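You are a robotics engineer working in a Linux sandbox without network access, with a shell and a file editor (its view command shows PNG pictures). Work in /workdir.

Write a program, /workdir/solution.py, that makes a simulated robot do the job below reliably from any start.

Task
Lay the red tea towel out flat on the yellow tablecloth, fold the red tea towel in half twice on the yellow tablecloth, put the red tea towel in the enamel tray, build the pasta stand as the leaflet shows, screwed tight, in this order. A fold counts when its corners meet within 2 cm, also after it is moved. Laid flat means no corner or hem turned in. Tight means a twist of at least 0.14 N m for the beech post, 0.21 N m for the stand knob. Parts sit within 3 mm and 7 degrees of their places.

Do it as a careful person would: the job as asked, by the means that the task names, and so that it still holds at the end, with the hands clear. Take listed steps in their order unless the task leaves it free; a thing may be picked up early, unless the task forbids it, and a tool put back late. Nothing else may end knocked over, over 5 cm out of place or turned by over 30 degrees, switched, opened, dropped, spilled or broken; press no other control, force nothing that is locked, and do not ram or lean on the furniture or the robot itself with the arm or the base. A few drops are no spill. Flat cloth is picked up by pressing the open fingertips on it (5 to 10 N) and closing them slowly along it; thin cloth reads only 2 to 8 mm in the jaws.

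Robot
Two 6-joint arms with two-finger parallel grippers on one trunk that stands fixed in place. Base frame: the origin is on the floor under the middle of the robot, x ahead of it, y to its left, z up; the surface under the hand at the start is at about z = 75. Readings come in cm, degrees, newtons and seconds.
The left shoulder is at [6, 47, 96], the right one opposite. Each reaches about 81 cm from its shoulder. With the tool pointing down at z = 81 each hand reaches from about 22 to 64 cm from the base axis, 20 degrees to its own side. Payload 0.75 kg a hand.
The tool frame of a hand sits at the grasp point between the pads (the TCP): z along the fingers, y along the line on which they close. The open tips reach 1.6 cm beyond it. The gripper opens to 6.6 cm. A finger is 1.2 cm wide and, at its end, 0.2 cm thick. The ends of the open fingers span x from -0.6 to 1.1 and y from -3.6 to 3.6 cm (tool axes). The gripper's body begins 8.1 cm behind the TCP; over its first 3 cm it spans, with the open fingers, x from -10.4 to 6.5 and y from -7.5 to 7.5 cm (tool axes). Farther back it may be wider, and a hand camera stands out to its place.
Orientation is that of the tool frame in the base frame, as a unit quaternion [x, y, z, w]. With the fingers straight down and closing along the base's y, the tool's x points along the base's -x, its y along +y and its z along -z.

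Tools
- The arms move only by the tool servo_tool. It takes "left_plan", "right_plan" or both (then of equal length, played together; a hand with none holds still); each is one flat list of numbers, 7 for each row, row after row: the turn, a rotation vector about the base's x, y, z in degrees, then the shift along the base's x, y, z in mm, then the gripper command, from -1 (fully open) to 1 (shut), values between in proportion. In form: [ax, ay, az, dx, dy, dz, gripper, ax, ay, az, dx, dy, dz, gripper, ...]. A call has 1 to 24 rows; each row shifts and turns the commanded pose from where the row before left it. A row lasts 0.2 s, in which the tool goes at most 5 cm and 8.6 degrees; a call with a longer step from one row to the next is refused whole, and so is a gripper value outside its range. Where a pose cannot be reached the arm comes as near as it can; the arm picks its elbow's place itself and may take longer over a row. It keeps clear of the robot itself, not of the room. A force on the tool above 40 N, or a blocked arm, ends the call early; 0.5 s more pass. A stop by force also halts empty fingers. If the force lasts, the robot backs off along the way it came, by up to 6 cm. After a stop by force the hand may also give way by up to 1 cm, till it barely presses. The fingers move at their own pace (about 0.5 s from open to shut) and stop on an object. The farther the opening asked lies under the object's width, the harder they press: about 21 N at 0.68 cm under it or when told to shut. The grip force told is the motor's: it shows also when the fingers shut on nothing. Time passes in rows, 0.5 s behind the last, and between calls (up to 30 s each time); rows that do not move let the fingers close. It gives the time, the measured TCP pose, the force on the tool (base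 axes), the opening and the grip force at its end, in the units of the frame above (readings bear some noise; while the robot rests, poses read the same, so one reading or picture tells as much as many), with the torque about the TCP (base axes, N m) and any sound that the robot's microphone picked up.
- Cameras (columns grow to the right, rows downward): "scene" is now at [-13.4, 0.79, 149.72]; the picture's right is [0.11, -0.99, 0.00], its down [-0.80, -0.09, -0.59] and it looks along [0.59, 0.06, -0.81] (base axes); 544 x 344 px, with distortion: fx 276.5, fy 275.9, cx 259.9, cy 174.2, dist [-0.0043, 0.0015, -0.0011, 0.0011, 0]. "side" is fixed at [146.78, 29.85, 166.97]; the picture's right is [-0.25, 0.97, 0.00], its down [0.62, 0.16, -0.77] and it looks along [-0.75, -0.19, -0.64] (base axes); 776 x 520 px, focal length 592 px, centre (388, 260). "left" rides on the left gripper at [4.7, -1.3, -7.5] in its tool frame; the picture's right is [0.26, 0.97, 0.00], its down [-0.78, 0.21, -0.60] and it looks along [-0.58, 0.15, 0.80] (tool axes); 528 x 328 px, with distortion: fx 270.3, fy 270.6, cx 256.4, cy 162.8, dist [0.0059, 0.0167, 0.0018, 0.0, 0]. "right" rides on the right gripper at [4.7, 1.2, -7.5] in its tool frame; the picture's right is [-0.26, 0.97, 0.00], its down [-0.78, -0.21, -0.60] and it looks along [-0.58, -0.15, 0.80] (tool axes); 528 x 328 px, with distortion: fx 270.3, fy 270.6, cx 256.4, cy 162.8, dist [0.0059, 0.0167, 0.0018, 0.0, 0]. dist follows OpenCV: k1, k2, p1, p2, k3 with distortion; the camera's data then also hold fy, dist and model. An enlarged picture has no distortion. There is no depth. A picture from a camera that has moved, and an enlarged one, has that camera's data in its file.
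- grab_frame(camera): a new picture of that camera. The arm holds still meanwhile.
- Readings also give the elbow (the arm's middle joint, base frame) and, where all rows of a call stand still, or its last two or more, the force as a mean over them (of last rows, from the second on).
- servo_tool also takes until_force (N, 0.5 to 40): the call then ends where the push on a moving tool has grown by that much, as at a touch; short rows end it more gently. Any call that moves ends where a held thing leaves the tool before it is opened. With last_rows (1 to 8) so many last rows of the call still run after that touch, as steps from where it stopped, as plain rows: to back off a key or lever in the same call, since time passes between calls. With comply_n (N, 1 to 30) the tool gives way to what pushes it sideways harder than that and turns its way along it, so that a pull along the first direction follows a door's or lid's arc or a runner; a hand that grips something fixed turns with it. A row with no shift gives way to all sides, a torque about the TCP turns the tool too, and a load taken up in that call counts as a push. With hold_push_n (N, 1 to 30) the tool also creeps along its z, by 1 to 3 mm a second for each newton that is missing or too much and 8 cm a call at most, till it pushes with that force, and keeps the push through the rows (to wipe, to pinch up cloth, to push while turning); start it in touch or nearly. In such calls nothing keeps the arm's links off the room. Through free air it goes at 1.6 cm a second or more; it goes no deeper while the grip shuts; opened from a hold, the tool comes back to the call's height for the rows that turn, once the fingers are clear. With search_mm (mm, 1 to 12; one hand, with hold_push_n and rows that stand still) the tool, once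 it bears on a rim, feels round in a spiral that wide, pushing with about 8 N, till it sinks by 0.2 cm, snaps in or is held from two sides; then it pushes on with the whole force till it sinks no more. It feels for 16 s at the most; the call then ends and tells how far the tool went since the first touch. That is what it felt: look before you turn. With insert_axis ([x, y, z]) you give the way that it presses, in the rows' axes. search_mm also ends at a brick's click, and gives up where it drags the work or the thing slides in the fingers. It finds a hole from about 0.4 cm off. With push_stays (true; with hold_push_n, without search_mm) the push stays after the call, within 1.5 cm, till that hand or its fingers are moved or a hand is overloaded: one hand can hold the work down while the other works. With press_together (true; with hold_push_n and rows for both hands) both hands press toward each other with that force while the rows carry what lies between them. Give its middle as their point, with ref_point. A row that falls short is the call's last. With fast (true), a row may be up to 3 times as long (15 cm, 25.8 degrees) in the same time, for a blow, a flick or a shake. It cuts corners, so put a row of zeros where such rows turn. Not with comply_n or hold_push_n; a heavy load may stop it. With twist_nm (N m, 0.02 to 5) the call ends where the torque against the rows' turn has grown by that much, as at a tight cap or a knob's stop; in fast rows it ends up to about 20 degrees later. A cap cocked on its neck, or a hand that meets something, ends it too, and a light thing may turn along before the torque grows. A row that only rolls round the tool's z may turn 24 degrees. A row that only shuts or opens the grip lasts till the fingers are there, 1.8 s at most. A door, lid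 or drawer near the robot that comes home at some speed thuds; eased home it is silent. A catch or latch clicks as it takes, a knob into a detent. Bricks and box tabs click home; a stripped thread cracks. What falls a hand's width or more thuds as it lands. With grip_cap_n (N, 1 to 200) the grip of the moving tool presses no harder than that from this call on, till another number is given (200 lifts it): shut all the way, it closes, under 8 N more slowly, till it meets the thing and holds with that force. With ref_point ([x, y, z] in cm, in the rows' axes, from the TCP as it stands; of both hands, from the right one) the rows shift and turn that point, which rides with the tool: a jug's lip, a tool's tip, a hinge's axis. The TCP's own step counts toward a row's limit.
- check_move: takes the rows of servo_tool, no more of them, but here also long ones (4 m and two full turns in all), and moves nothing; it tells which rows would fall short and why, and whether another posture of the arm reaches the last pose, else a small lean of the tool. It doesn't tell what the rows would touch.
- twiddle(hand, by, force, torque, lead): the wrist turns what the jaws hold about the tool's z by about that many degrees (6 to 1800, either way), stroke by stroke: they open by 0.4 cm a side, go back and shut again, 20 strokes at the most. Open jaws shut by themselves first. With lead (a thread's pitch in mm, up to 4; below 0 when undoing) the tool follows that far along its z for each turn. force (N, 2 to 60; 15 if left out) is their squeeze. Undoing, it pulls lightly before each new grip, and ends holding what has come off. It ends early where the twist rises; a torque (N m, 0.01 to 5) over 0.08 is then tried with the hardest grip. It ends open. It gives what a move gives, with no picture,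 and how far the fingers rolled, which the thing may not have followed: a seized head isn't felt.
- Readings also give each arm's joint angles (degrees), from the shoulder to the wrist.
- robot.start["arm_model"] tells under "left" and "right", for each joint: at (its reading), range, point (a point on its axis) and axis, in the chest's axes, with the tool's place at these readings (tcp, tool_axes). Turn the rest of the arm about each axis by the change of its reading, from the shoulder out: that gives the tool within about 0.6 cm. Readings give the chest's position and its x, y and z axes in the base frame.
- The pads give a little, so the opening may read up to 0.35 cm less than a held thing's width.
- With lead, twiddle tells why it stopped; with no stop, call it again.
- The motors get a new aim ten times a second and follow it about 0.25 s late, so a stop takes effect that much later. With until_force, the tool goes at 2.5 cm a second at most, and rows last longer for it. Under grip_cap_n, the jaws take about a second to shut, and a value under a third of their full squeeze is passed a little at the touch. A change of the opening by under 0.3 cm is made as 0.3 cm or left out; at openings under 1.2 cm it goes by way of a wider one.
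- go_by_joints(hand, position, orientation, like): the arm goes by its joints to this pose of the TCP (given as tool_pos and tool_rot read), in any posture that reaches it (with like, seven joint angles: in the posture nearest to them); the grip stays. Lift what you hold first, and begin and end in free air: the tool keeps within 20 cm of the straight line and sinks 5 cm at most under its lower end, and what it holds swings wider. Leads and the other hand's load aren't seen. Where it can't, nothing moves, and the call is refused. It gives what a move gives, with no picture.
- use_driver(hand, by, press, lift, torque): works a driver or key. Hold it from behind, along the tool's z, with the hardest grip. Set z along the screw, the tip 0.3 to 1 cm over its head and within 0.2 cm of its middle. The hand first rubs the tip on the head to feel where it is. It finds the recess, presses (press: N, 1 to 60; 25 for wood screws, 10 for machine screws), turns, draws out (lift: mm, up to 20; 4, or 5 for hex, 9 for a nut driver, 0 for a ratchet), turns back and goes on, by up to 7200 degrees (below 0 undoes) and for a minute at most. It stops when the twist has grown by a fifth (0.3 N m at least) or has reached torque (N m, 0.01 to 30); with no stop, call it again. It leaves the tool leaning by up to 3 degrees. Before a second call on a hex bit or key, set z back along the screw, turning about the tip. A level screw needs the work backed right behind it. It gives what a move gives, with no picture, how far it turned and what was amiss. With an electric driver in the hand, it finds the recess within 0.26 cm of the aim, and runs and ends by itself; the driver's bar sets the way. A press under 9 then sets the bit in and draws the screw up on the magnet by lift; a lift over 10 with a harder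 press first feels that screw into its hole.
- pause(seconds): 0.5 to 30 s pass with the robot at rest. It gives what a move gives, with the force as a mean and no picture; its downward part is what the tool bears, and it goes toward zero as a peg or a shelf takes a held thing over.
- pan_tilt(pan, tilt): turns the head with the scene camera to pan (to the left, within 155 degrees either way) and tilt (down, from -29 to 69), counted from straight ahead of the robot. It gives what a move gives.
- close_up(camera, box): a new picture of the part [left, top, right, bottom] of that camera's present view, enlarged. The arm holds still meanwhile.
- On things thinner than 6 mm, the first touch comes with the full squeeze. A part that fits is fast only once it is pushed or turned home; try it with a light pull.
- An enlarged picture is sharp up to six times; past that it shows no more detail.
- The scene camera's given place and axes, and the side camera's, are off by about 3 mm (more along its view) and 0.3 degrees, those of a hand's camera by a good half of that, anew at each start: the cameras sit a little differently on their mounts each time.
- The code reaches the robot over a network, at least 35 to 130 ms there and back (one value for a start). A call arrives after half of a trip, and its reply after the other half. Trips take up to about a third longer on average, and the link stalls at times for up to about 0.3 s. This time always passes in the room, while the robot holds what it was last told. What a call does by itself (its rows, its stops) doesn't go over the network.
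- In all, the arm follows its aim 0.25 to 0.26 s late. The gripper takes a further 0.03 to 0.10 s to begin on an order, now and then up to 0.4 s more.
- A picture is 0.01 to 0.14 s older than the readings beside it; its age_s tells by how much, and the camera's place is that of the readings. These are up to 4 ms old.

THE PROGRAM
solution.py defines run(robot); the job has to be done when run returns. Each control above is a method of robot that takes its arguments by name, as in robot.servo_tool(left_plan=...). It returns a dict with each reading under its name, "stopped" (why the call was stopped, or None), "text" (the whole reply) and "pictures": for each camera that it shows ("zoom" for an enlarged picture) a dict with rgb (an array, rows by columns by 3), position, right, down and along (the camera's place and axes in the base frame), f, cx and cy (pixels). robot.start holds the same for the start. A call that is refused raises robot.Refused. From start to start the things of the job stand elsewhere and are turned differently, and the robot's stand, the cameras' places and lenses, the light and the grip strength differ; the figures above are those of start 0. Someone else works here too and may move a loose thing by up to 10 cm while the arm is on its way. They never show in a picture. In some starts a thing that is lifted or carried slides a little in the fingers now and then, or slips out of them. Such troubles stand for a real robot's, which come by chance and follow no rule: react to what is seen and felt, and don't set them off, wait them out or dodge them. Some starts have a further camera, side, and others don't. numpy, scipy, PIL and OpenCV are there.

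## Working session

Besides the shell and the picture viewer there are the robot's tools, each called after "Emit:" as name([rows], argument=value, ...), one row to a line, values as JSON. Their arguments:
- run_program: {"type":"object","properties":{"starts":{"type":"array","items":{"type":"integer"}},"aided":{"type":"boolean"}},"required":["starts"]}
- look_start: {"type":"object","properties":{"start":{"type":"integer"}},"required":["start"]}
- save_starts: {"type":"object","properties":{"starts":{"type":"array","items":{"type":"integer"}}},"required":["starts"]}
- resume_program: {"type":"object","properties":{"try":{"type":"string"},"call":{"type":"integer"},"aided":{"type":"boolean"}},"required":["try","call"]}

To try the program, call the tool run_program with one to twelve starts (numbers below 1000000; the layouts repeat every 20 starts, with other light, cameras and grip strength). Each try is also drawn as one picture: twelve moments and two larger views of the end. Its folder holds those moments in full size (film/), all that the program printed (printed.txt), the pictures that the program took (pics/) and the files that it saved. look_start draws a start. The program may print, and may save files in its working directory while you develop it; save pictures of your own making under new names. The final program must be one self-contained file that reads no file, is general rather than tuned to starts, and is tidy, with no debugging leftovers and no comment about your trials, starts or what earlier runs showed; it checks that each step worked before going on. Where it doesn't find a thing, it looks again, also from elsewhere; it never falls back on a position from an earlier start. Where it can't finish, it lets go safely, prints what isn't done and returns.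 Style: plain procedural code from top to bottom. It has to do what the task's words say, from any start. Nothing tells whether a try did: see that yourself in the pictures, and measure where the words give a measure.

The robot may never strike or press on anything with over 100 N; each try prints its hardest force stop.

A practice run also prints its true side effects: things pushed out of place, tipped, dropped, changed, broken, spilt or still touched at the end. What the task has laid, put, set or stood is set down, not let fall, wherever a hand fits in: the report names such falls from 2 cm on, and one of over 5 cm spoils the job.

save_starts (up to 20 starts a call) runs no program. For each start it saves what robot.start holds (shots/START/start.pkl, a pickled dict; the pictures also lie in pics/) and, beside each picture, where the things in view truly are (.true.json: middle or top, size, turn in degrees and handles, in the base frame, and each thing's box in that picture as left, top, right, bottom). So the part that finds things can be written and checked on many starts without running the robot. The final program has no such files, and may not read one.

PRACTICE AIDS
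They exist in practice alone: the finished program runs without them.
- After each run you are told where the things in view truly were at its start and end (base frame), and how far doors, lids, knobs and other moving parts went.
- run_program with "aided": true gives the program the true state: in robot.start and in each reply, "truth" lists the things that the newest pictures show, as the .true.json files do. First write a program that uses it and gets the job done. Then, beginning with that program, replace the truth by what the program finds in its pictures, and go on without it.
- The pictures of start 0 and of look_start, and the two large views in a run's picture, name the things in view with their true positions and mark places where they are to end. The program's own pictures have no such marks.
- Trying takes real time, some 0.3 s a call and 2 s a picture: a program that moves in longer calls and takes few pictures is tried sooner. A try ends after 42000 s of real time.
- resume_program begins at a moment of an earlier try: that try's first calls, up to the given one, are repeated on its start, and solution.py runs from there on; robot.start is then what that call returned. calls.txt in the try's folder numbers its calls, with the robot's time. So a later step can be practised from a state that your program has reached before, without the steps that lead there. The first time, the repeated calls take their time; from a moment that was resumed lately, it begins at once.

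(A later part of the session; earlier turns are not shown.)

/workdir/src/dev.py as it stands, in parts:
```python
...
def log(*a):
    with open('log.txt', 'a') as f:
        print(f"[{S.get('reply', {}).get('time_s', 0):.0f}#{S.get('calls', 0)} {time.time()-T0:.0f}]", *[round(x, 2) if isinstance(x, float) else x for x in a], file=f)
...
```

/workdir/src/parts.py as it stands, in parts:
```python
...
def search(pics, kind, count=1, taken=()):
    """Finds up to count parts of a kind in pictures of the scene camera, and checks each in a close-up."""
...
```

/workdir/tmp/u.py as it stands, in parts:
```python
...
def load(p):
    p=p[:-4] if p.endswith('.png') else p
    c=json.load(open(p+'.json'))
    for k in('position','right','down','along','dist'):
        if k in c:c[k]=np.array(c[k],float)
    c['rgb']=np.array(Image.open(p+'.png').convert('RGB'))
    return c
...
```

```bash
cd /workdir && cat src/cloth.py src/main.py src/dev.py src/x.py src/e32.py mk.sh fl.sh build.py
```

```text
# ---------------------------------------------------------------- seeing the towel

AREA, CELL = ((16, 80), (-2, 76)), 0.2
TOWEL = (38.0, 28.0)
TRAY, RIM = (24.6, 19.1), 2.9


def disc(radius):
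    n = 2 * int(round(radius / CELL)) + 1
    return cv2.getStructuringElement(cv2.MORPH_ELLIPSE, (n, n))


def cells(points):
    """Rows and columns in a map of the area."""
    return (np.asarray(points)[..., :2] - vec(AREA[0][0], AREA[1][0])) / CELL


def places(cells, z=TABLE):
    xy = np.asarray(cells) * CELL + vec(AREA[0][0], AREA[1][0])
    return np.concatenate([xy, np.full_like(xy[..., :1], z)], -1)


def largest(mask):
    """The outline of the largest patch of a map, as rows and columns."""
    outlines = cv2.findContours(mask.astype(np.uint8), cv2.RETR_EXTERNAL, cv2.CHAIN_APPROX_NONE)[0]
    return max(outlines, key=cv2.contourArea)[:, 0, ::-1] if outlines else np.zeros((0, 2), int)


def filled(outline, like):
    return cv2.fillPoly(np.zeros(like.shape[:2], np.uint8), [np.round(outline[:, ::-1]).astype(np.int32)], 1) > 0


def tints(rgb, shown):
    """How much redder, bluer and lighter than the tablecloth each place is."""
    r, g, b = np.log(cv2.GaussianBlur(rgb.astype(np.float32) + 6, (0, 0), 0.7)).transpose(2, 0, 1)
    yellow = shown & (r - g < 0.35) & (g - b > 0.2) & (r > 4.7)
    return [c - np.median(c[yellow if yellow.any() else shown]) for c in (r - g, b - g, r)]


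def table_map(pic, z=TABLE + 0.2):
    """Maps of where the picture shows the towel and the bare tablecloth."""
    rgb, _, shown = top_view(pic, z, CELL, AREA)
    redder, bluer, lighter = tints(rgb, shown)
    red = shown & (redder > 0.3) & (bluer > 0.12) & (lighter > -1.1)
    checks = largest(cv2.morphologyEx(red.astype(np.uint8), cv2.MORPH_CLOSE, disc(1.3)))
    towel = np.zeros_like(red)
    if len(checks) > 40:
        core = filled(checks, red)
        near = cv2.dilate(core.astype(np.uint8), disc(1.0)) > 0
        usual = np.median(bluer[core])
        pale = (bluer > 0.55 * usual) & (bluer < usual + 0.09) & (lighter > -0.33)
        towel = filled(largest(cv2.morphologyEx((core | near & pale).astype(np.uint8), cv2.MORPH_OPEN, disc(0.2))), red)
    bare = shown & (abs(redder) < 0.2) & (bluer < 0.13 + 0.25 * np.minimum(lighter, 0))
    return dict(towel=towel, bare=bare, shown=shown, rgb=rgb, tints=(redder, bluer, lighter))


def four_corners(outline):
    """The four points of an outline that span the most of it, counter-clockwise from above."""
    hull = outline[ConvexHull(outline).vertices].astype(float)
    gap = hull[None] - hull[:, None]
    side = gap[:, :, None, 0] * gap[:, None, :, 1] - gap[:, :, None, 1] * gap[:, None, :, 0]
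    a, c = np.unravel_index(np.argmax(side.max(2) - side.min(2)), side.shape[:2])
    return hull[[a, side[a, c].argmin(), c, side[a, c].argmax()]]


def corner_at(outline, guess, a, b):
    """The corner near guess whose edges leave it along a and b, and how much of its tip is missing; or None."""
    near = outline[np.linalg.norm(outline - guess, axis=1) < 10]
    if len(near) < 30:
        return None
    tip, sides = near[np.argmin(near @ (a + b))], []
    for along, inward in ((a, b), (b, a)):
        far, off = (outline - tip) @ along, (outline - tip) @ inward
        on = (far > 3) & (far < 8) & (abs(off) < 3)
        if on.sum() < 12:
            return None
        slope, first = np.polyfit(far[on], off[on], 1)
        sides.append((tip + first * inward, along + slope * inward))
    (p, u), (q, v) = sides
    corner = p + u * np.linalg.lstsq(np.c_[u, -v], q - p, rcond=None)[0][0]
    return corner, np.linalg.norm(near - corner, axis=1).min()


def sharp_corners(outline, corners):
    """The corners of a four-sided outline more exactly, and the most that is missing of their tips."""
    found = [corner_at(outline, corners[k], unit(corners[k - 1] - corners[k]), unit(corners[k - 3] - corners[k])) or (corners[k], 9.0) for k in range(4)]
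    return np.array([p if cut < 2 else corner for (p, cut), corner in zip(found, corners)]), max(cut for _, cut in found)


def sides_of(corners):
    return np.linalg.norm(np.roll(corners, -1, 0) - corners, axis=1)


def free_area(m):
    """Where the table begins along x, and where the board with the stand's parts ends along y."""
    _, bluer, lighter = m["tints"]
    seen = m["shown"] & ~(cv2.dilate(m["towel"].astype(np.uint8), disc(1.0)) > 0)
    found = []
    for axis, tint, box in ((0, lighter, ((17, 8), (30, 60))), (1, lighter / 3 - bluer, ((30, -1), (56, 20)))):
        (top, left), (bottom, right) = cells(box).astype(int)
        steps = np.ma.masked_array(cv2.Sobel(cv2.GaussianBlur(tint, (0, 0), 1.5), -1, axis, 1 - axis), ~seen)[top:bottom, left:right]
        found.append(box[0][axis] + CELL * np.argmax(steps.filled(0).mean(1 - axis)) + 0.3)
    return found


def rim_near(blue, outline):
    """How well the tray's rim fits the blue places round that outline, and the tray's middle and the way its length points."""
    box = cv2.boxPoints(cv2.minAreaRect(outline.astype(np.float32)))
    best = at_height(places(box.mean(0)), TABLE), wrap(bearing(max(box[1] - box[0], box[2] - box[1], key=norm)), 180)
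    for step in (0.5, 0.15):
        line = np.arange(-6, 7) * step
        tries = [(best[0] + vec(x, y, 0), best[1] + 2 * a) for x in line for y in line for a in line[::2]]
        scores = sample(cv2.GaussianBlur(blue, (0, 0), 0.8 * step / CELL), cells([border(*t, TRAY, 2) for t in tries])[..., ::-1]).mean(1)
        best = tries[np.argmax(scores)]
    return scores.max(), best


def tray_in(pic):
    """The middle of the tray, empty or with the towel in it, and the way its length points; or None."""
    m = table_map(pic, TABLE + RIM)
    redder, bluer, lighter = m["tints"]
    white = m["shown"] & (bluer > 0.2) & (redder < 0.02) & (lighter > -0.45) & ~m["towel"]
    found = [(0.04, None)]
    for dish in (white.astype(np.uint8), cv2.morphologyEx((white | m["towel"]).astype(np.uint8), cv2.MORPH_CLOSE, disc(1.5))):
        outline = largest(cv2.morphologyEx(dish, cv2.MORPH_OPEN, disc(1.5)))
        if len(outline) > 200 and (filled(outline, white) & white).sum() > 60 / CELL ** 2:
            blue = bluer - redder - np.median((bluer - redder)[filled(outline, white) & white])
            found.append(rim_near(np.clip(blue, 0, 0.2) * ~m["towel"], outline))
    log('rim', [round(float(f[0]), 3) for f in found])
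    return max(found, key=lambda f: f[0])[1]


def rectangle(middle, yaw, size):
    """Corners counter-clockwise from the near right one."""
    return middle + np.array([a * size[0] * heading(yaw) + b * size[1] * heading(yaw + 90) for a, b in ((-1, -1), (1, -1), (1, 1), (-1, 1))]) / 2


def border(middle, yaw, size, gap=0.0):
    """Points along the sides of a rectangle, but not within gap of its corners."""
    corners = rectangle(middle, yaw, size)
    ends = [(a + gap * unit(b - a), b - gap * unit(b - a)) for a, b in zip(corners, np.roll(corners, -1, 0))]
    return np.vstack([np.linspace(a, b, 14) for a, b in ends])


def stripes(pic, edge, way, length):
    """How pale and how blue five bands are, at each mm of that length from the line between two points on."""
    start = at_height(edge[0], TABLE + 0.2) + np.outer(np.linspace(0.04, 0.96, 100), edge[1] - edge[0])
    grid = start + np.arange(0, length, 0.1)[:, None, None] * way
    r, g, b = np.log(sample(pic["rgb"].astype(np.float32) + 6, project(pic, grid))).reshape(len(grid), 5, -1, 3).mean(2).T
    return g - r, b - g


def pattern_of(towel):
    """The towel's pattern in five bands, each from its far edge to its near one."""
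    c = towel["corners"]
    way = unit(c[0] + c[3] - c[1] - c[2])
    pattern = []
    for pale, blue in zip(*stripes(towel["pic"], c[1:3] - 3 * way, way, sides_of(c)[::2].max() + 6)):
        off = np.r_[np.flatnonzero(blue < (blue[:8].mean() + np.median(blue)) / 2), 0, len(blue)]
        pattern.append(pale[off[off < 80].max() + 1:off[off > len(blue) - 80].min()].copy())
    log('pattern', [len(band) for band in pattern])
    return pattern


def place_in(pattern, piece, guess):
    """Where, near guess, a piece of the pattern begins at the right and at the left side."""
    found = {}
    for band, beside in ((2, None), (1, 2), (0, 1), (3, 2), (4, 3)):
        match = cv2.matchTemplate(pattern[band].copy(), piece[band].copy(), cv2.TM_CCOEFF_NORMED).ravel()
        found[band] = 0.1 * np.argmax(match - 0.1 * (0.1 * np.arange(len(match)) - found.get(beside, guess)) ** 2)
    log('bands', vec(*[found[k] for k in range(5)]), 'guess', guess)
    return vec(found[0], found[4])


# ---------------------------------------------------------------- the job

def get_ready():
    """Finds the stand's parts, and learns from looking at them where each arm truly is."""
    mount_cameras(S["robot"].start)
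    survey()
    for hand in HANDS:
        calibrate(hand, VIEWS[hand])
        log(hand, S['errors'][hand])
        park(hand)
    checkpoint('cal')


def give_up():
    """Sets down what the hands hold, and takes them clear."""
    for hand in HANDS:
        try:
            if S["grip"][hand] < S["opening"][hand] - 0.08 and tips(hand)[2] > TABLE + 2:
                shift(hand, (TABLE + 2 - tips(hand)[2]) * UP, until_force=12)
            let_go(hand, width=OPEN)
            park(hand, height=min(pose(hand)[0][2] + 6, TABLE + 40))
        except (Failed, S["robot"].Refused) as problem:
            print(f"The {hand} hand stays where it is: {problem}.")


def run(robot):
    setup(robot)
    undone = ["laying the towel flat, folding it twice and putting it in the tray", "building the pasta stand"]
    try:
        get_ready()
        for step in (tidy_towel, build_stand):
            step()
            undone.pop(0)
        print("The folded towel is in the tray and the pasta stand is built.")
    except (Failed, robot.Refused) as problem:
        log('FAILED', problem); checkpoint('failed')
        give_up()
        print(f"Stopped, because {problem}. Not done: {'; '.join(undone)}.")


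import pickle, base64, zlib, traceback, time
np.set_printoptions(precision=2, suppress=True, linewidth=200)
T0 = time.time()
def log(*a):
    with open('log.txt', 'a') as f:
        print(f"[{S.get('reply', {}).get('time_s', 0):.0f}#{S.get('calls', 0)} {time.time()-T0:.0f}]", *[round(x, 2) if isinstance(x, float) else x for x in a], file=f)
def lean_copy(x):
    if isinstance(x, dict):
        return {k: lean_copy(v) for k, v in x.items() if k not in ('robot', 'pictures', 'truth') and not isinstance(k, tuple) and not (k == 'rgb' and 'eye' in x)}
    if isinstance(x, list): return [lean_copy(v) for v in x]
    return x
def checkpoint(name):
    pickle.dump(lean_copy(S), open(f'cp_{name}.pkl', 'wb')); log('checkpoint', name)
def dump(name, x):
    pickle.dump(x, open(name + '.pkl', 'wb'))
LIMIT = 900
def call(name, **args):
    if time.time() - T0 > LIMIT: checkpoint('limit'); raise RuntimeError('time limit')
    r = track(note(getattr(S["robot"], name)(**args)), args)
    S['calls'] = S.get('calls', 0) + 1
    if 'truth' in r: S['truth'] = r['truth']
    if r.get('stopped'): log('  stopped:', name, str(r['stopped'])[:150])
    return r
def truth(name=None):
    t = S['truth']; t = t['things'] if isinstance(t, dict) else t
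    return t if name is None else next((o for o in t if name in o['name']), None)
def resume(robot):
    if not STATE: return False
    S.clear(); S.update(pickle.loads(zlib.decompress(base64.b64decode(STATE)))); S['robot'] = robot
    S.setdefault('held', {}); S.setdefault('built', []); S.setdefault('filled', []); S.setdefault('strays', set()); S.setdefault('aim', {h: forward(h, S['q'][h] + S['slack'][h])[1] for h in HANDS})
    return True
def keep(name, pic):
    dump(f"pic_{S['calls']:04d}_{name}", {k: v for k, v in pic.items() if not isinstance(k, tuple)})
    return pic
_look = look
def look(camera, *a, **k):
    return keep(camera, _look(camera, *a, **k))
_follow = follow
def follow(ways, *a, **k):
    before = {h: (S['q'][h].copy(), S['slack'][h].copy()) for h in ways}
    r = _follow(ways, *a, **k)
    with open('moves.pkl', 'ab') as f:
        pickle.dump((S['calls'], before, {h: np.array(w) for h, w in ways.items()}, {h: (S['q'][h], S['slack'][h], S['force'][h], r[h + '_moment']) for h in ways}, k), f)
    return r
def text2(r):
    for l in r['text'].split('\n'):
        if any(k in l.lower() for k in ('sound', 'click', 'crack', 'thud', 'heard')): log('   |', l[:200])
def begin(robot, hands=HANDS):
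    if resume(robot): return
    setup(robot); mount_cameras(robot.start); survey()
    log({k: v[0] for k, v in S['parts'].items()})
    for hand in hands:
        r = calibrate(hand, VIEWS[hand]); log(hand, len(r) // 6, S['errors'][hand], float(np.sqrt((r ** 2).mean())))
        park(hand)
    checkpoint('cal')
OFF = vec(0.4, 0.25, 0)
def tc():
    t = truth('tea towel'); c = np.array(t['own_corners'])[[1, 2, 3, 0]] + OFF
    return c
def tw(name, seen=None, side=False):
    if side: sv(name)
    try:
        t = truth('tea towel'); c = tc()
        log(name, *[' '.join(f'{v:.1f}' for v in p) + ' |' for p in c], 'open', t['lies_open'], 'top', t['top_z'], '' if seen is None else 'seen ' + ' '.join('-' if p is None else '(%.1f %.1f)' % tuple((p[0] if isinstance(p, tuple) else p)[:2]) for p in seen))
    except Exception as e: log(name, 'no truth', seen)
def errs(name, pairs=((0, 1), (3, 2), (0, 3), (1, 2), (0, 2), (1, 3))):
    t = tc(); log('   ERR', name, *[f"{a}{b}:{np.linalg.norm(t[a] - t[b]):.1f}({(t[a] - t[b])[0]:.1f},{(t[a] - t[b])[1]:.1f})" for a, b in pairs])
def sv(name):
    if not S.get('noside'):
        try: dump(f"pic_{S['calls']+1:04d}_{name}_s", call('close_up', camera='side', box=[330, 130, 690, 371])['pictures']['zoom']['rgb'])
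        except Exception as e: log(e)
def hs(name=''):
    log('   ', name, *[f"{h} {tips(h).round(1)} t{np.degrees(pose(h)[1][2, 1]):.2f} o{S['opening'][h]} F{S['force'][h].round(1)}" for h in S.get('hs', HANDS)])
def fresh(robot):
    old = pickle.loads(zlib.decompress(base64.b64decode(STATE)))
    setup(robot); mount_cameras(robot.start)
    for k in ('errors', 'mount', 'parts'): S[k] = old[k]
    follow(lines({'left': [(shoulder('left') + vec(27, 12, 3), tool(20))], 'right': [(shoulder('right') + vec(22, 33, 3), tool(50))]}, 4.5)); point_head(8, 50)
def again(robot, calls):
    # resume at any call: calibration from the stored state, readings from robot.start
    resume(robot); note(robot.start); S['calls'] = calls
    for h in HANDS:
        S['slack'][h] = np.zeros(6); S['grip'][h] = 0 if S['opening'][h] < 1.5 else S['opening'][h]
def tp(name):
    if name == 'rod':
        h = truth('hub'); rods = [o for o in S['truth'] if 'rod' in o['name'] and o['centre'][2] > 80]
        return h and log('   rods', *[f"{bearing(vec(*o['centre']) - h['centre']):.0f}:{ROD + FACE - apart(o['centre'], h['centre']):.2f}/{o['tilt']}" for o in rods])
    for o in S['truth']:
        if name in o['name']: log('   true', o['name'], np.array(o['centre']) + OFF, {k: v for k, v in o.items() if k not in ('name', 'centre', 'size', 'box')})
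def sz(name, p, r=15):
    try:
        c = prepared(call('grab_frame', camera='side')['pictures']['side']) if 'side' not in S['lens'] else S['lens']['side']
        S['lens']['side'] = c; u = project(c, p); w = max(r * c['f'] / norm(p - c['eye']), 44)
        dump(f"pic_{S['calls']+1:04d}_{name}_s", call('close_up', camera='side', box=[int(u[0] - 1.49 * w), int(u[1] - w), int(u[0] + 1.49 * w), int(u[1] + w)])['pictures']['zoom']['rgb'])
    except Exception as e: log(e)
def text(r): log('   |', ' '.join(l for l in r['text'].split('\n') if not any(k in l for k in ('_tool_', 'elbow', 'joint', 'chest', 'head pan', 'time_s', 'right_')))[:600])
def top_check(pattern, lengths, over):
    c = see_towel()['corners']; total = lengths - 2 * (c[1:3, 0] - S['edge'] + 0.5)
    sides, top = overhang([b[::-1] for b in pattern], total - 0.7 - over)
    log('TOP', top, 'bottom', over, 'total', total, 'sides', sides[:, 1])
def errs(name):
    t = tc(); d = {(a, b): t[a] - t[b] for a, b in ((0, 1), (3, 2), (0, 3), (1, 2), (0, 2), (1, 3))}
    d = {k: v for k, v in d.items() if norm(v) < 12}
    if d: log('   ERR', name, *[f"{a}{b}:{norm(v):.1f}({v[0]:.1f},{v[1]:.1f})" for (a, b), v in d.items()])
def close2(drifts, push, gentle):
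    for _ in range(3):
        openings = np.linspace(max(S["opening"][hand] for hand in drifts), 1.9, 9)
        if bear({hand: sum((row((ORIGIN, LEVEL), ((a - b) * drift, LEVEL), b) for a, b in zip(openings, openings[1:])), []) for hand, drift in drifts.items()}, push):
            break
    follow(lines({hand: [(pose(hand)[0] + 0.3 * UP, pose(hand)[1])] for hand in drifts}), rest=0)
    S["grip"].update(dict.fromkeys(drifts, 0))
    call("servo_tool", **{hand + "_plan": still([0]) for hand in drifts})
    hs('shut')

def run(robot):
    resume(robot)
    S['board'] += np.random.uniform(-0.2, 0.3); BITE[1] += np.random.uniform(-0.2, 0.1); log('bite', BITE[1])
    try: fold(*TOWEL, 1); draw_up(19); see_towel(); errs('end'); checkpoint('fold1')
    except Failed as e: log('FAILED', e)
#!/bin/sh
# mk.sh EXP [cp]: x.py + exp
cat src/x.py src/$1.py > src/_e.py && python3 build.py _e ${2:-runs/011_start0/cp_cal.pkl}
#!/bin/sh
# fold log
for r in runs/$1*; do echo $r; grep -v "exact\|bear\|vacated\|bands\|checkpoint\|stroked\|spread\|upright left\|drawn left\|taken left\| tray \| rim\|pattern${2:+\\|$2}" $r/log.txt | sed -e 's/ F\[[^]]*\]//g' -e 's/ 75\.[0-4] |/|/g' -e 's/ | */|/g' -e 's/  */ /g' -e 's/ *open [0-9.]* top [0-9.]*//' -e 's/^\[[0-9]*\(#[0-9]*\) [0-9]*\]/\1/' -e 's/ t-\?[0-9.]* o/ o/g' | cut -c1-150; cat $r/printed.txt | tail -3; done
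import sys,zlib,base64,pickle
# build.py exp [checkpoint.pkl]
parts=['core','vision','parts','cloth','towel','stand','main']
import os
s=''.join(open(f'src/{p}.py').read() for p in parts if os.path.exists(f'src/{p}.py'))
if len(sys.argv)>1:
    st=''
    if len(sys.argv)>2:
        raw=open(sys.argv[2],'rb').read();st=base64.b64encode(zlib.compress(raw)).decode();print('call',pickle.loads(raw)['calls'])
    s+=open('src/dev.py').read()+f'STATE={st!r}\n'+open(f'src/{sys.argv[1]}.py').read()
open('solution.py','w').write(s);compile(s,'solution.py','exec')
```

```bash
cd /workdir && ./fl.sh 083 && grep bands runs/083*/log.txt; grep "drawn left\|upright left" runs/083*/log.txt | cut -c1-170; ./fl.sh 079; ls runs/079*; ls runs/076_start2 | tail -22
```

```text
runs/083_start3
#127 bite 4.65
#128 seen 27.5 15.2| 65.4 17.1| 63.3 45.0| 25.6 42.8| seen (27.0 15.0) (64.0 16.8) (61.4 44.7) (25.1 42.2)
#137 seen 25.3 14.1| 63.3 15.4| 61.8 43.4| 24.3 42.0| seen (24.9 13.7) (62.0 15.1) (60.1 42.9) (23.7 41.6)
#137 sides [37.15 27.87 36.39 27.98] 0.36 0.94
#144 pinched left [27.6 40.2 75. ] o0.36 right [28.5 16.6 75.2] o0.21
#147 taken 24.3 15.6 81.2|55.9 14.4| 55.3 42.4| 22.7 42.1 81.1| 
#147 hang [33.28 33.5 ]
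#153 hang left [ 24.2 42.8 111.3] o0.3 right [ 24.1 17.4 111.6] o0.21
#153 hang 25.1 16.1 111.1|23.8 14.2 78.8|26.4 41.0 77.1|24.9 44.5 111.1| 
#158 drawn 43.5 14.6 82.4|20.6 13.2 66.0|21.4 40.6 65.4|44.6 42.4 83.1| 
#158 over [6.3 6.7] hang [31.46 32.32] sides [12.8 40. ]
#160 upright 39.4 14.8 85.9|21.1 13.3 65.4|21.4 40.8 65.3|38.7 42.4 86.8| 
#160 OVER [6.6 6.9] sides [13. 40.2] hang [31.95 32.61]
#163 over left [21.4 39.2 78.5] o0.27 right [20.9 13.7 76.1] o0.21
#164 over 22.0 12.2 76.5|20.4 10.2 45.8|21.6 37.5 44.2|21.9 40.4 78.7| 
#168 FAILED the towel is not to be seen
[274#158 108] bands [7.3 7.5 8.2 8.1 7.7] guess 9.4
[276#160 114] bands [7.6 7.8 8.4 8.3 7.9] guess 8.4
[274#158 108]     drawn left [44.  41.3 83.1] t-0.15 o0.27 F[-1.  -1.2 -0.2] right [42.6 16.  82.7] t-18.70 o0.21 F[-4.7 -8.4  1.3]
[276#160 114]     upright left [38.1 41.4 86.8] t-0.15 o0.27 F[ 4.9 -1.3 -2.1] right [38.4 16.3 86.1] t-16.59 o0.21 F[ 0.  -0.1 -2.9]
runs/079_start3
#128 seen 27.5 15.2| 65.4 17.1| 63.3 45.0| 25.6 42.8| seen (27.1 15.0) (64.0 16.8) (61.4 44.7) (25.1 42.2)
#137 seen 25.2 14.2| 63.3 15.3| 61.9 43.2| 24.3 42.1| seen (24.8 13.7) (61.9 15.1) (60.1 42.9) (23.7 41.7)
#137 sides [37.18 27.88 36.4 28.05] 0.49 0.93
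#145 shut left [28.4 40.3 75.5] o0.21 right [29.3 16.6 75.4] o0.24
#145 pinched left [28.4 40.3 75.5] o0.21 right [29.3 16.6 75.4] o0.24
#149 taken 23.4 16.1 79.0|55.1 14.1| 55.7 42.0| 22.3 42.9 80.7| 
#149 hang [32.93 33.77]
#154 hang left [ 24.3 42.6 111.8] o0.21 right [ 24.4 17.5 110.8] o0.21
#154 hang 25.6 17.8 108.6|27.0 15.4 78.5|25.7 42.0 77.0|24.9 44.9 111.2| 
#159 drawn 43.3 16.1 80.8|21.4 12.3 67.9|21.2 39.9 65.4|44.7 43.5 82.5| 
#159 over [7.6 9.2] hang [32.06 34.72] sides [12.8 40. ]
#161 drawn 45.0 16.4 80.3|20.8 14.4 69.9|21.8 42.1 69.3|48.9 43.4 82.3| 
#161 over [5.4 5.6] hang [31.49 35.07] sides [14.2 41.8]
#163 upright 40.7 16.4 83.9|20.8 14.4 69.9|22.1 42.1 69.3|40.6 43.5 88.2| 
#163 OVER [5.5 5.6] sides [14.2 41.8] hang [32.06 34.5 ]
#166 over left [21. 40.4 79.4] o0.21 right [22. 15.3 77.7] o0.21
#167 over 24.1 15.2 75.9|21.1 14.6 69.6|22.0 42.1 69.3|21.1 42.9 79.2| 
#171 seen 23.1 15.8 75.6|21.5 14.4 69.4|21.9 42.2 69.2|22.2 41.6 68.1| seen (20.9 14.6) (34.2 13.9) (33.3 42.3) (21.0 41.3)
#179 seen 32.9 15.7| 26.1 14.3| 25.6 41.4| 24.3 41.1| seen (24.9 14.2) (44.6 13.2) (43.5 41.8) (24.7 41.1)
#179 ERR end 01:6.9(6.8,1.3) 32:1.3(-1.3,-0.2)
calls.txt
cp_fold1.pkl
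film
film.png
log.txt
moves.pkl
pic_0128_scene.pkl
pic_0130_scene.pkl
pic_0137_scene.pkl
pic_0139_scene.pkl
pic_0149_scene.pkl
pic_0159_scene.pkl
pic_0161_scene.pkl
pic_0163_scene.pkl
pic_0167_scene.pkl
pic_0171_scene.pkl
pic_0173_scene.pkl
pic_0179_scene.pkl
pics
printed.txt
solution.py
pic_0144_scene.pkl
pic_0146_scene.pkl
pic_0152_scene.pkl
pic_0153_scene.pkl
pic_0155_scene.pkl
pic_0165_scene.pkl
pic_0171_scene.pkl
pic_0173_scene.pkl
pic_0177_scene.pkl
pic_0181_scene.pkl
pic_0182_scene.pkl
pic_0183_scene.pkl
pic_0185_scene.pkl
pic_0191_scene.pkl
pic_0192_scene.pkl
pic_0193_scene.pkl
pic_0194_scene.pkl
pic_0196_scene.pkl
pic_0202_scene.pkl
pics
printed.txt
solution.py
```

```bash
cd /workdir && cat > tmp/h1.py <<'E'
import re,glob,numpy as np
for f in sorted(glob.glob('runs/0[6-9]*/log.txt')):
    L=open(f).read().split('\n'); edge=None; hang=None; op=None
    for i,l in enumerate(L):
        m=re.search(r'\] hang \[(.*?)\]',l)
        if m: hang=m.group(1)
        m=re.search(r'(drawn|upright) left \[(.*?)\].*? o([\d.]+).*right \[(.*?)\].*? o([\d.]+)',l)
        if m and '|' in L[i+1]:
            le=np.array(m.group(2).split(),float); ri=np.array(m.group(4).split(),float)
            c=np.array([x.split()[-3:] for x in L[i+1].split('|')[:4]],float)
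            # truth frame: edge 23.0
            e=23.0; out=[]
            for t,k,b in ((ri,0,1),(le,3,2)):
                out.append((t[0]-c[k,0],t[2]-c[k,2], 75-c[b,2], np.hypot(c[k,0]-e,c[k,2]-75)+np.hypot(75-c[b,2],e-c[b,0]), t[0], t[2]-75))
            print(f[5:15],m.group(1)[:2],hang,m.group(5),m.group(3),*['| '+' '.join(f'{v:5.1f}' for v in o) for o in out], re.sub(r'.*(over|OVER) (\[.*?\]).*',r'\2',L[i+2] if 'bands' not in L[i+2] else L[i+3])[:14])
E
python3 tmp/h1.py
```

```text
062_start0 dr 33.37 32.43 0.18 0.29 |  -0.2   0.3   9.1  33.1  43.8  11.1 |   0.2   0.2   7.8  30.6  42.9  11.4 [8.7 7.6]
062_start0 dr 34.65 32.69 0.18 0.29 |  -0.1   0.4   5.3  32.5  47.3  11.2 |   0.4   0.2   5.8  28.7  43.1  11.5 [5.2 8.2]
065_start0 dr 23.71 24.98 0.25 1.22 |  -0.8  -1.4  -0.5  16.9  36.7   6.1 |  17.0  11.8  10.7  17.4  37.9   6.4 [7.4 5.9]
065_start0 dr 23.83 23.71 0.25 1.22 |   1.0  -1.1  -0.3  19.6  39.3   6.3 |  19.1   8.7   7.4  11.5  39.0   6.3 [3.5 3.4]
067_start0 dr  9.52 10.29 0.32 1.15 |   0.7  -1.8  -0.5  18.7  37.1   5.8 |  17.3  13.0   9.4  17.3  37.1   6.1 [6.8 7.7]
067_start0 dr 23.48 24.52 0.32 1.15 |  -0.3  -1.3  -0.4  24.0  39.2   6.3 |  19.7  10.0   6.5  11.9  39.9   6.1 [1.3 4.8]
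068_start0 dr 23.69 24.79 0.32 1.19 |  -0.5  -0.8  -1.1  20.0  36.9   6.4 |  17.1  12.9   7.7  17.5  37.9   6.2 [ 7.5 10. ]
068_start0 dr 24.27 27.65 0.32 1.19 |  -2.4  -0.6  -0.3  28.3  40.2   6.4 |  22.9   6.9   5.8  10.2  42.7   6.0 [4.1 5.6]
070_start0 dr 23.61 24.31 0.43 0.29 |  -1.0  -3.7  -9.1  34.5  36.6   5.8 |  16.3  12.8   7.0  14.4  37.5   6.0 [6.6 7.3]
070_start0 dr 22.81 24.52 0.43 0.29 |  -1.6  -3.6  -8.9  38.3  38.4   5.8 |  19.1   9.3   3.5   8.9  39.7   5.8 [4.2 4.4]
072_start0 dr 23.74 24.84 0.54 0.29 |  -0.6  -0.7  -6.3  32.6  36.9   6.4 |  16.5  11.5   5.5  11.2  38.0   6.3 [5.5 6. ]
072_start0 dr 22.27 23.78 0.54 0.29 |  -1.1  -0.8  -6.1  34.4  37.5   6.1 |  17.7  11.3   5.4  11.3  38.9   6.2 [5.4 5.8]
075_start1 dr 31.52 31.77 0.28 0.25 |   0.0   0.4   3.8  28.4  45.2   9.4 |   0.0  -1.5   5.7  30.7  45.1   9.9 [7.4 8. ]
075_start1 dr 33.79 34.55 0.28 0.25 |  -0.1   0.5   1.5  29.2  47.3   9.5 |   0.0  -1.5   2.6  31.0  47.9   9.5 [5.5 5.9]
075_start1 dr 34.1  35.02 0.28 0.25 |   0.0   0.5   1.2  29.1  47.7  10.0 |   0.0  -1.5   1.5  30.9  48.5   9.6 [4.8 5.1]
075_start2 dr 33.21 33.43 0.26 0.23 |  -0.3  -0.9   4.8  28.9  44.3   9.3 |  -0.4   0.0   7.7  31.9  44.6   9.6 [5.8 6.8]
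075_start2 dr 31.68 33.18 0.26 0.23 |  -0.2  -0.9   4.5  29.1  44.8   9.3 |  -0.4   0.1   7.6  32.9  46.0   9.5 [5.5 6.4]
075_start2 dr 31.83 34.1  0.26 0.23 |  -0.3  -0.9   3.9  28.6  45.0   9.3 |  -0.5   0.0   5.7  32.1  47.1   9.4 [4.1 4.7]
075_start2 dr 22.76 23.61 0.3 0.35 |   4.7   3.2  -3.5  26.4  37.6   3.3 |  17.5  11.2   4.7  13.3  38.7   3.5 [3.6 4.9]
075_start2 dr 20.26 22.79 0.3 0.35 |   4.4   3.2  -3.3  27.8  37.5   3.3 |  19.3  10.5   3.4  11.8  40.0   3.4 [3.1 3.9]
075_start2 dr 19.69 23.   0.3 0.35 |   4.3   3.2  -3.3  28.5  37.4   3.3 |  20.6  10.1   2.5  11.1  40.7   3.3 [3.1 3.2]
076_start2 dr 32.6  32.56 0.24 0.28 |  -0.6   0.5   7.8  29.4  42.7   7.0 |  -0.4  -0.8   7.0  28.9  42.8   7.2 [8.1 7.4]
076_start2 dr 31.3  30.85 0.24 0.28 |  -0.6   0.6   7.8  29.5  42.9   7.0 |  -0.3  -0.7   7.0  28.7  42.8   7.1 [8.  7.3]
076_start3 dr 32.86 33.19 0.27 0.24 |  -1.0   0.4   7.5  29.6  42.8   7.4 |  -0.6  -0.2   9.7  32.0  43.2   7.4 [7.7 9.6]
076_start3 dr 31.64 33.88 0.27 0.24 |  -0.8   0.4   5.9  28.5  43.4   7.3 |  -0.8  -0.2   7.6  32.6  45.9   7.4 [6.3 7.3]
076_start3 dr 23.09 22.27 0.39 0.27 |   1.7  -0.6  -5.1  24.9  35.4   3.5 |  14.2  10.4   8.2  15.7  34.9   3.6 [ 7.8 10.9]
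076_start3 dr 22.75 25.43 0.39 0.27 |   0.9  -0.9  -4.8  33.3  38.6   2.9 |  19.2   4.7   2.0   6.3  39.9   3.4 [3.9 5.9]
076_start3 dr 21.89 25.29 0.39 0.27 |  -0.3  -0.9  -4.8  36.9  38.7   3.1 |  20.2   3.5   0.3   3.5  42.0   3.4 [3.3 4.4]
076_start3 dr 21.46 25.91 0.39 0.27 |  -0.8  -0.8  -4.8  38.4  38.7   3.1 |  20.2   3.2   0.1   1.7  42.9   3.3 [2.9 3.4]
079_start3 dr 32.93 33.77 0.21 0.21 |  -1.4   2.0   7.1  28.4  41.9   7.8 |  -0.7   0.4   9.6  32.7  44.0   7.9 [7.6 9.2]
079_start3 dr 32.06 34.72 0.21 0.21 |  -1.3   2.2   5.1  28.2  43.7   7.5 |  -0.8   0.4   5.7  32.7  48.1   7.7 [5.4 5.6]
079_start3 up 31.49 35.07 0.21 0.21 |  -1.1   2.2   5.1  25.4  39.6  11.1 |  -0.6   0.5   5.7  27.8  40.0  13.7 [5.5 5.6]
082_start3 dr 32.87 33.26 0.21 0.3 |  -0.9   0.2   7.8  28.8  41.6   7.5 |  -0.7  -0.2   9.5  32.1  43.3   7.6 [8.  9.2]
082_start3 dr 32.01 33.94 0.21 0.3 |  -0.9   0.3   6.0  28.9  43.6   7.3 |  -0.7  -0.3   7.4  33.2  46.7   7.5 [6.4 7.1]
082_start3 dr 32.36 35.11 0.21 0.3 |  -0.9   0.4   4.7  28.8  44.4   7.4 |  -0.9  -0.2   5.6  33.0  48.3   7.4 [5.2 5.4]
082_start3 up 32.   34.95 0.21 0.3 |  -1.0   0.2   4.8  25.8  39.5  10.7 |  -0.5  -0.2   5.6  27.9  40.1  13.3 [5.2 5.5]
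083_start3 dr 33.28 33.5  0.21 0.27 |  -0.9   0.3   9.0  31.1  42.6   7.7 |  -0.6   0.0   9.6  32.8  44.0   8.1 [6.3 6.7]
083_start3 up 31.46 32.32 0.21 0.27 |  -1.0   0.2   9.6  29.5  38.4  11.1 |  -0.6   0.0   9.7  29.5  38.1  11.8 [6.6 6.9]
```

```bash
cd /workdir && ls runs/082*/ runs/083*/ | grep pic_ | tr '\n' ' '; cat tmp/nl.py tmp/v.py; grep -n "def look" -A22 src/vision.py
```

```text
pic_0128_scene.pkl pic_0130_scene.pkl pic_0139_scene.pkl pic_0150_scene.pkl pic_0152_scene.pkl pic_0154_scene.pkl pic_0156_scene.pkl pic_0160_scene.pkl pic_0164_scene.pkl pic_0166_scene.pkl pic_0172_scene.pkl pic_0128_scene.pkl pic_0130_scene.pkl pic_0137_scene.pkl pic_0139_scene.pkl pic_0147_scene.pkl pic_0158_scene.pkl pic_0160_scene.pkl pic_0164_scene.pkl pic_0168_scene.pkl # top views with a 5 cm grid: nl.py COLS CELL x0,x1,y0,y1 run:name ...
import sys,pickle,glob,numpy as np,cv2
ns={};exec(open('/workdir/src/core.py').read()+open('/workdir/src/vision.py').read()+open('/workdir/src/parts.py').read(),ns)
ims=[];cols=int(sys.argv[1]);cell=float(sys.argv[2]);x0,x1,y0,y1=eval(sys.argv[3])
for a in sys.argv[4:]:
    r,n=a.split(':');f=sorted(glob.glob(f'/workdir/runs/{r}*/pic_*{n}.pkl'))[0];p=pickle.load(open(f,'rb'))
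    rgb=ns['top_view'](p,75.2,cell,((x0,x1),(y0,y1)))[0]
    im=np.ascontiguousarray(rgb[::-1,::-1,::-1]).astype(np.uint8);cv2.putText(im,a,(30,14),0,.5,(255,0,0))
    for x in range((x0//5+1)*5,x1,5):
        cv2.putText(im,str(x),(0,int((x1-x)/cell)+4),0,.35,(0,0,0))
        for y in range((y0//5+1)*5,y1,5): cv2.circle(im,(int((y1-y)/cell),int((x1-x)/cell)),1,(255,0,0),-1)
    for y in range((y0//5+1)*5,y1,5): cv2.putText(im,str(y),(int((y1-y)/cell)-6,im.shape[0]-3),0,.35,(0,200,0))
    ims.append(im)
while len(ims)%cols: ims.append(ims[0]*0)
cv2.imwrite('/workdir/tmp/m.png',np.vstack([np.hstack(ims[i:i+cols]) for i in range(0,len(ims),cols)]))
import sys;sys.path.insert(0,'/workdir/tmp')
from u import *
# v.py COLS W [pattern] [run]: kept pictures of the last run
run=sys.argv[4] if len(sys.argv)>4 else sorted(glob.glob('/workdir/runs/*'))[-1]
pats=(sys.argv[3] if len(sys.argv)>3 else '*').split(',')
fs=sorted({f for p in pats for f in glob.glob(f'{run}/pic_{p}.pkl')})
ims=[]
for f in fs:
    p=pickle.load(open(f,'rb'));W=int(sys.argv[2])
    im=p['rgb'] if isinstance(p,dict) else p
    im=cv2.resize(im,(W,int(im.shape[0]*W/im.shape[1])),interpolation=cv2.INTER_AREA if W<im.shape[1] else cv2.INTER_LINEAR)
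    cv2.putText(im,os.path.basename(f)[4:-4],(3,14),0,.5,(0,0,255),1,cv2.LINE_AA);ims.append(im)
show(ims,int(sys.argv[1]))
323:def look(camera, points=None, margin=1.0):
324-    """A new picture; with points, enlarged to show them and margin cm round them."""
325-    if points is not None:
326-        view, points = whole_view(camera), np.atleast_2d(points)
327-        pixels = project(view, points)
328-        room = margin * view["f"] / norm(points.mean(0) - view["eye"])
329-        low, high = np.maximum(pixels.min(0) - room, 0), np.minimum(pixels.max(0) + room, view["size"])
330-        share = max(((high - low) / view["size"]).max(), 1 / 6)
331-        if share < 0.85:
332-            size = share * view["size"]
333-            corner = np.clip((low + high - size) / 2, 0, view["size"] - size)
334-            box = [int(v) for v in np.r_[corner, corner + size].round()]
335-            return aimed(camera, call("close_up", camera=camera, box=box)["pictures"]["zoom"])
336-    return aimed(camera, call("grab_frame", camera=camera)["pictures"][camera])
337-
338-
339-def point_head(pan, tilt):
340-    call("pan_tilt", pan=pan, tilt=tilt)
341-    S["lens"]["scene"] = prepared(call("grab_frame", camera="scene")["pictures"]["scene"])
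342-
343-
344-def viewpoint(hand, target, yaw, lean, distance, slant=22):
345-    """The tool pose from which the hand camera has target at that distance, clear of the fingers."""
```

```bash
cd /workdir && python3 - <<'E'
import pickle,cv2,numpy as np
ims=[]
for f in ['082_start3/pic_0152','083_start3/pic_0158','082_start3/pic_0160','083_start3/pic_0160']:
    p=pickle.load(open(f'runs/{f}_scene.pkl','rb'));im=p['rgb'][60:344,100:480,::-1]
    ims.append(cv2.resize(im,None,fx=1.7,fy=1.7,interpolation=cv2.INTER_CUBIC))
cv2.imwrite('tmp/m.png',np.vstack([np.hstack(ims[:2]),np.hstack(ims[2:])]))
E
```

```text
(no output)
```

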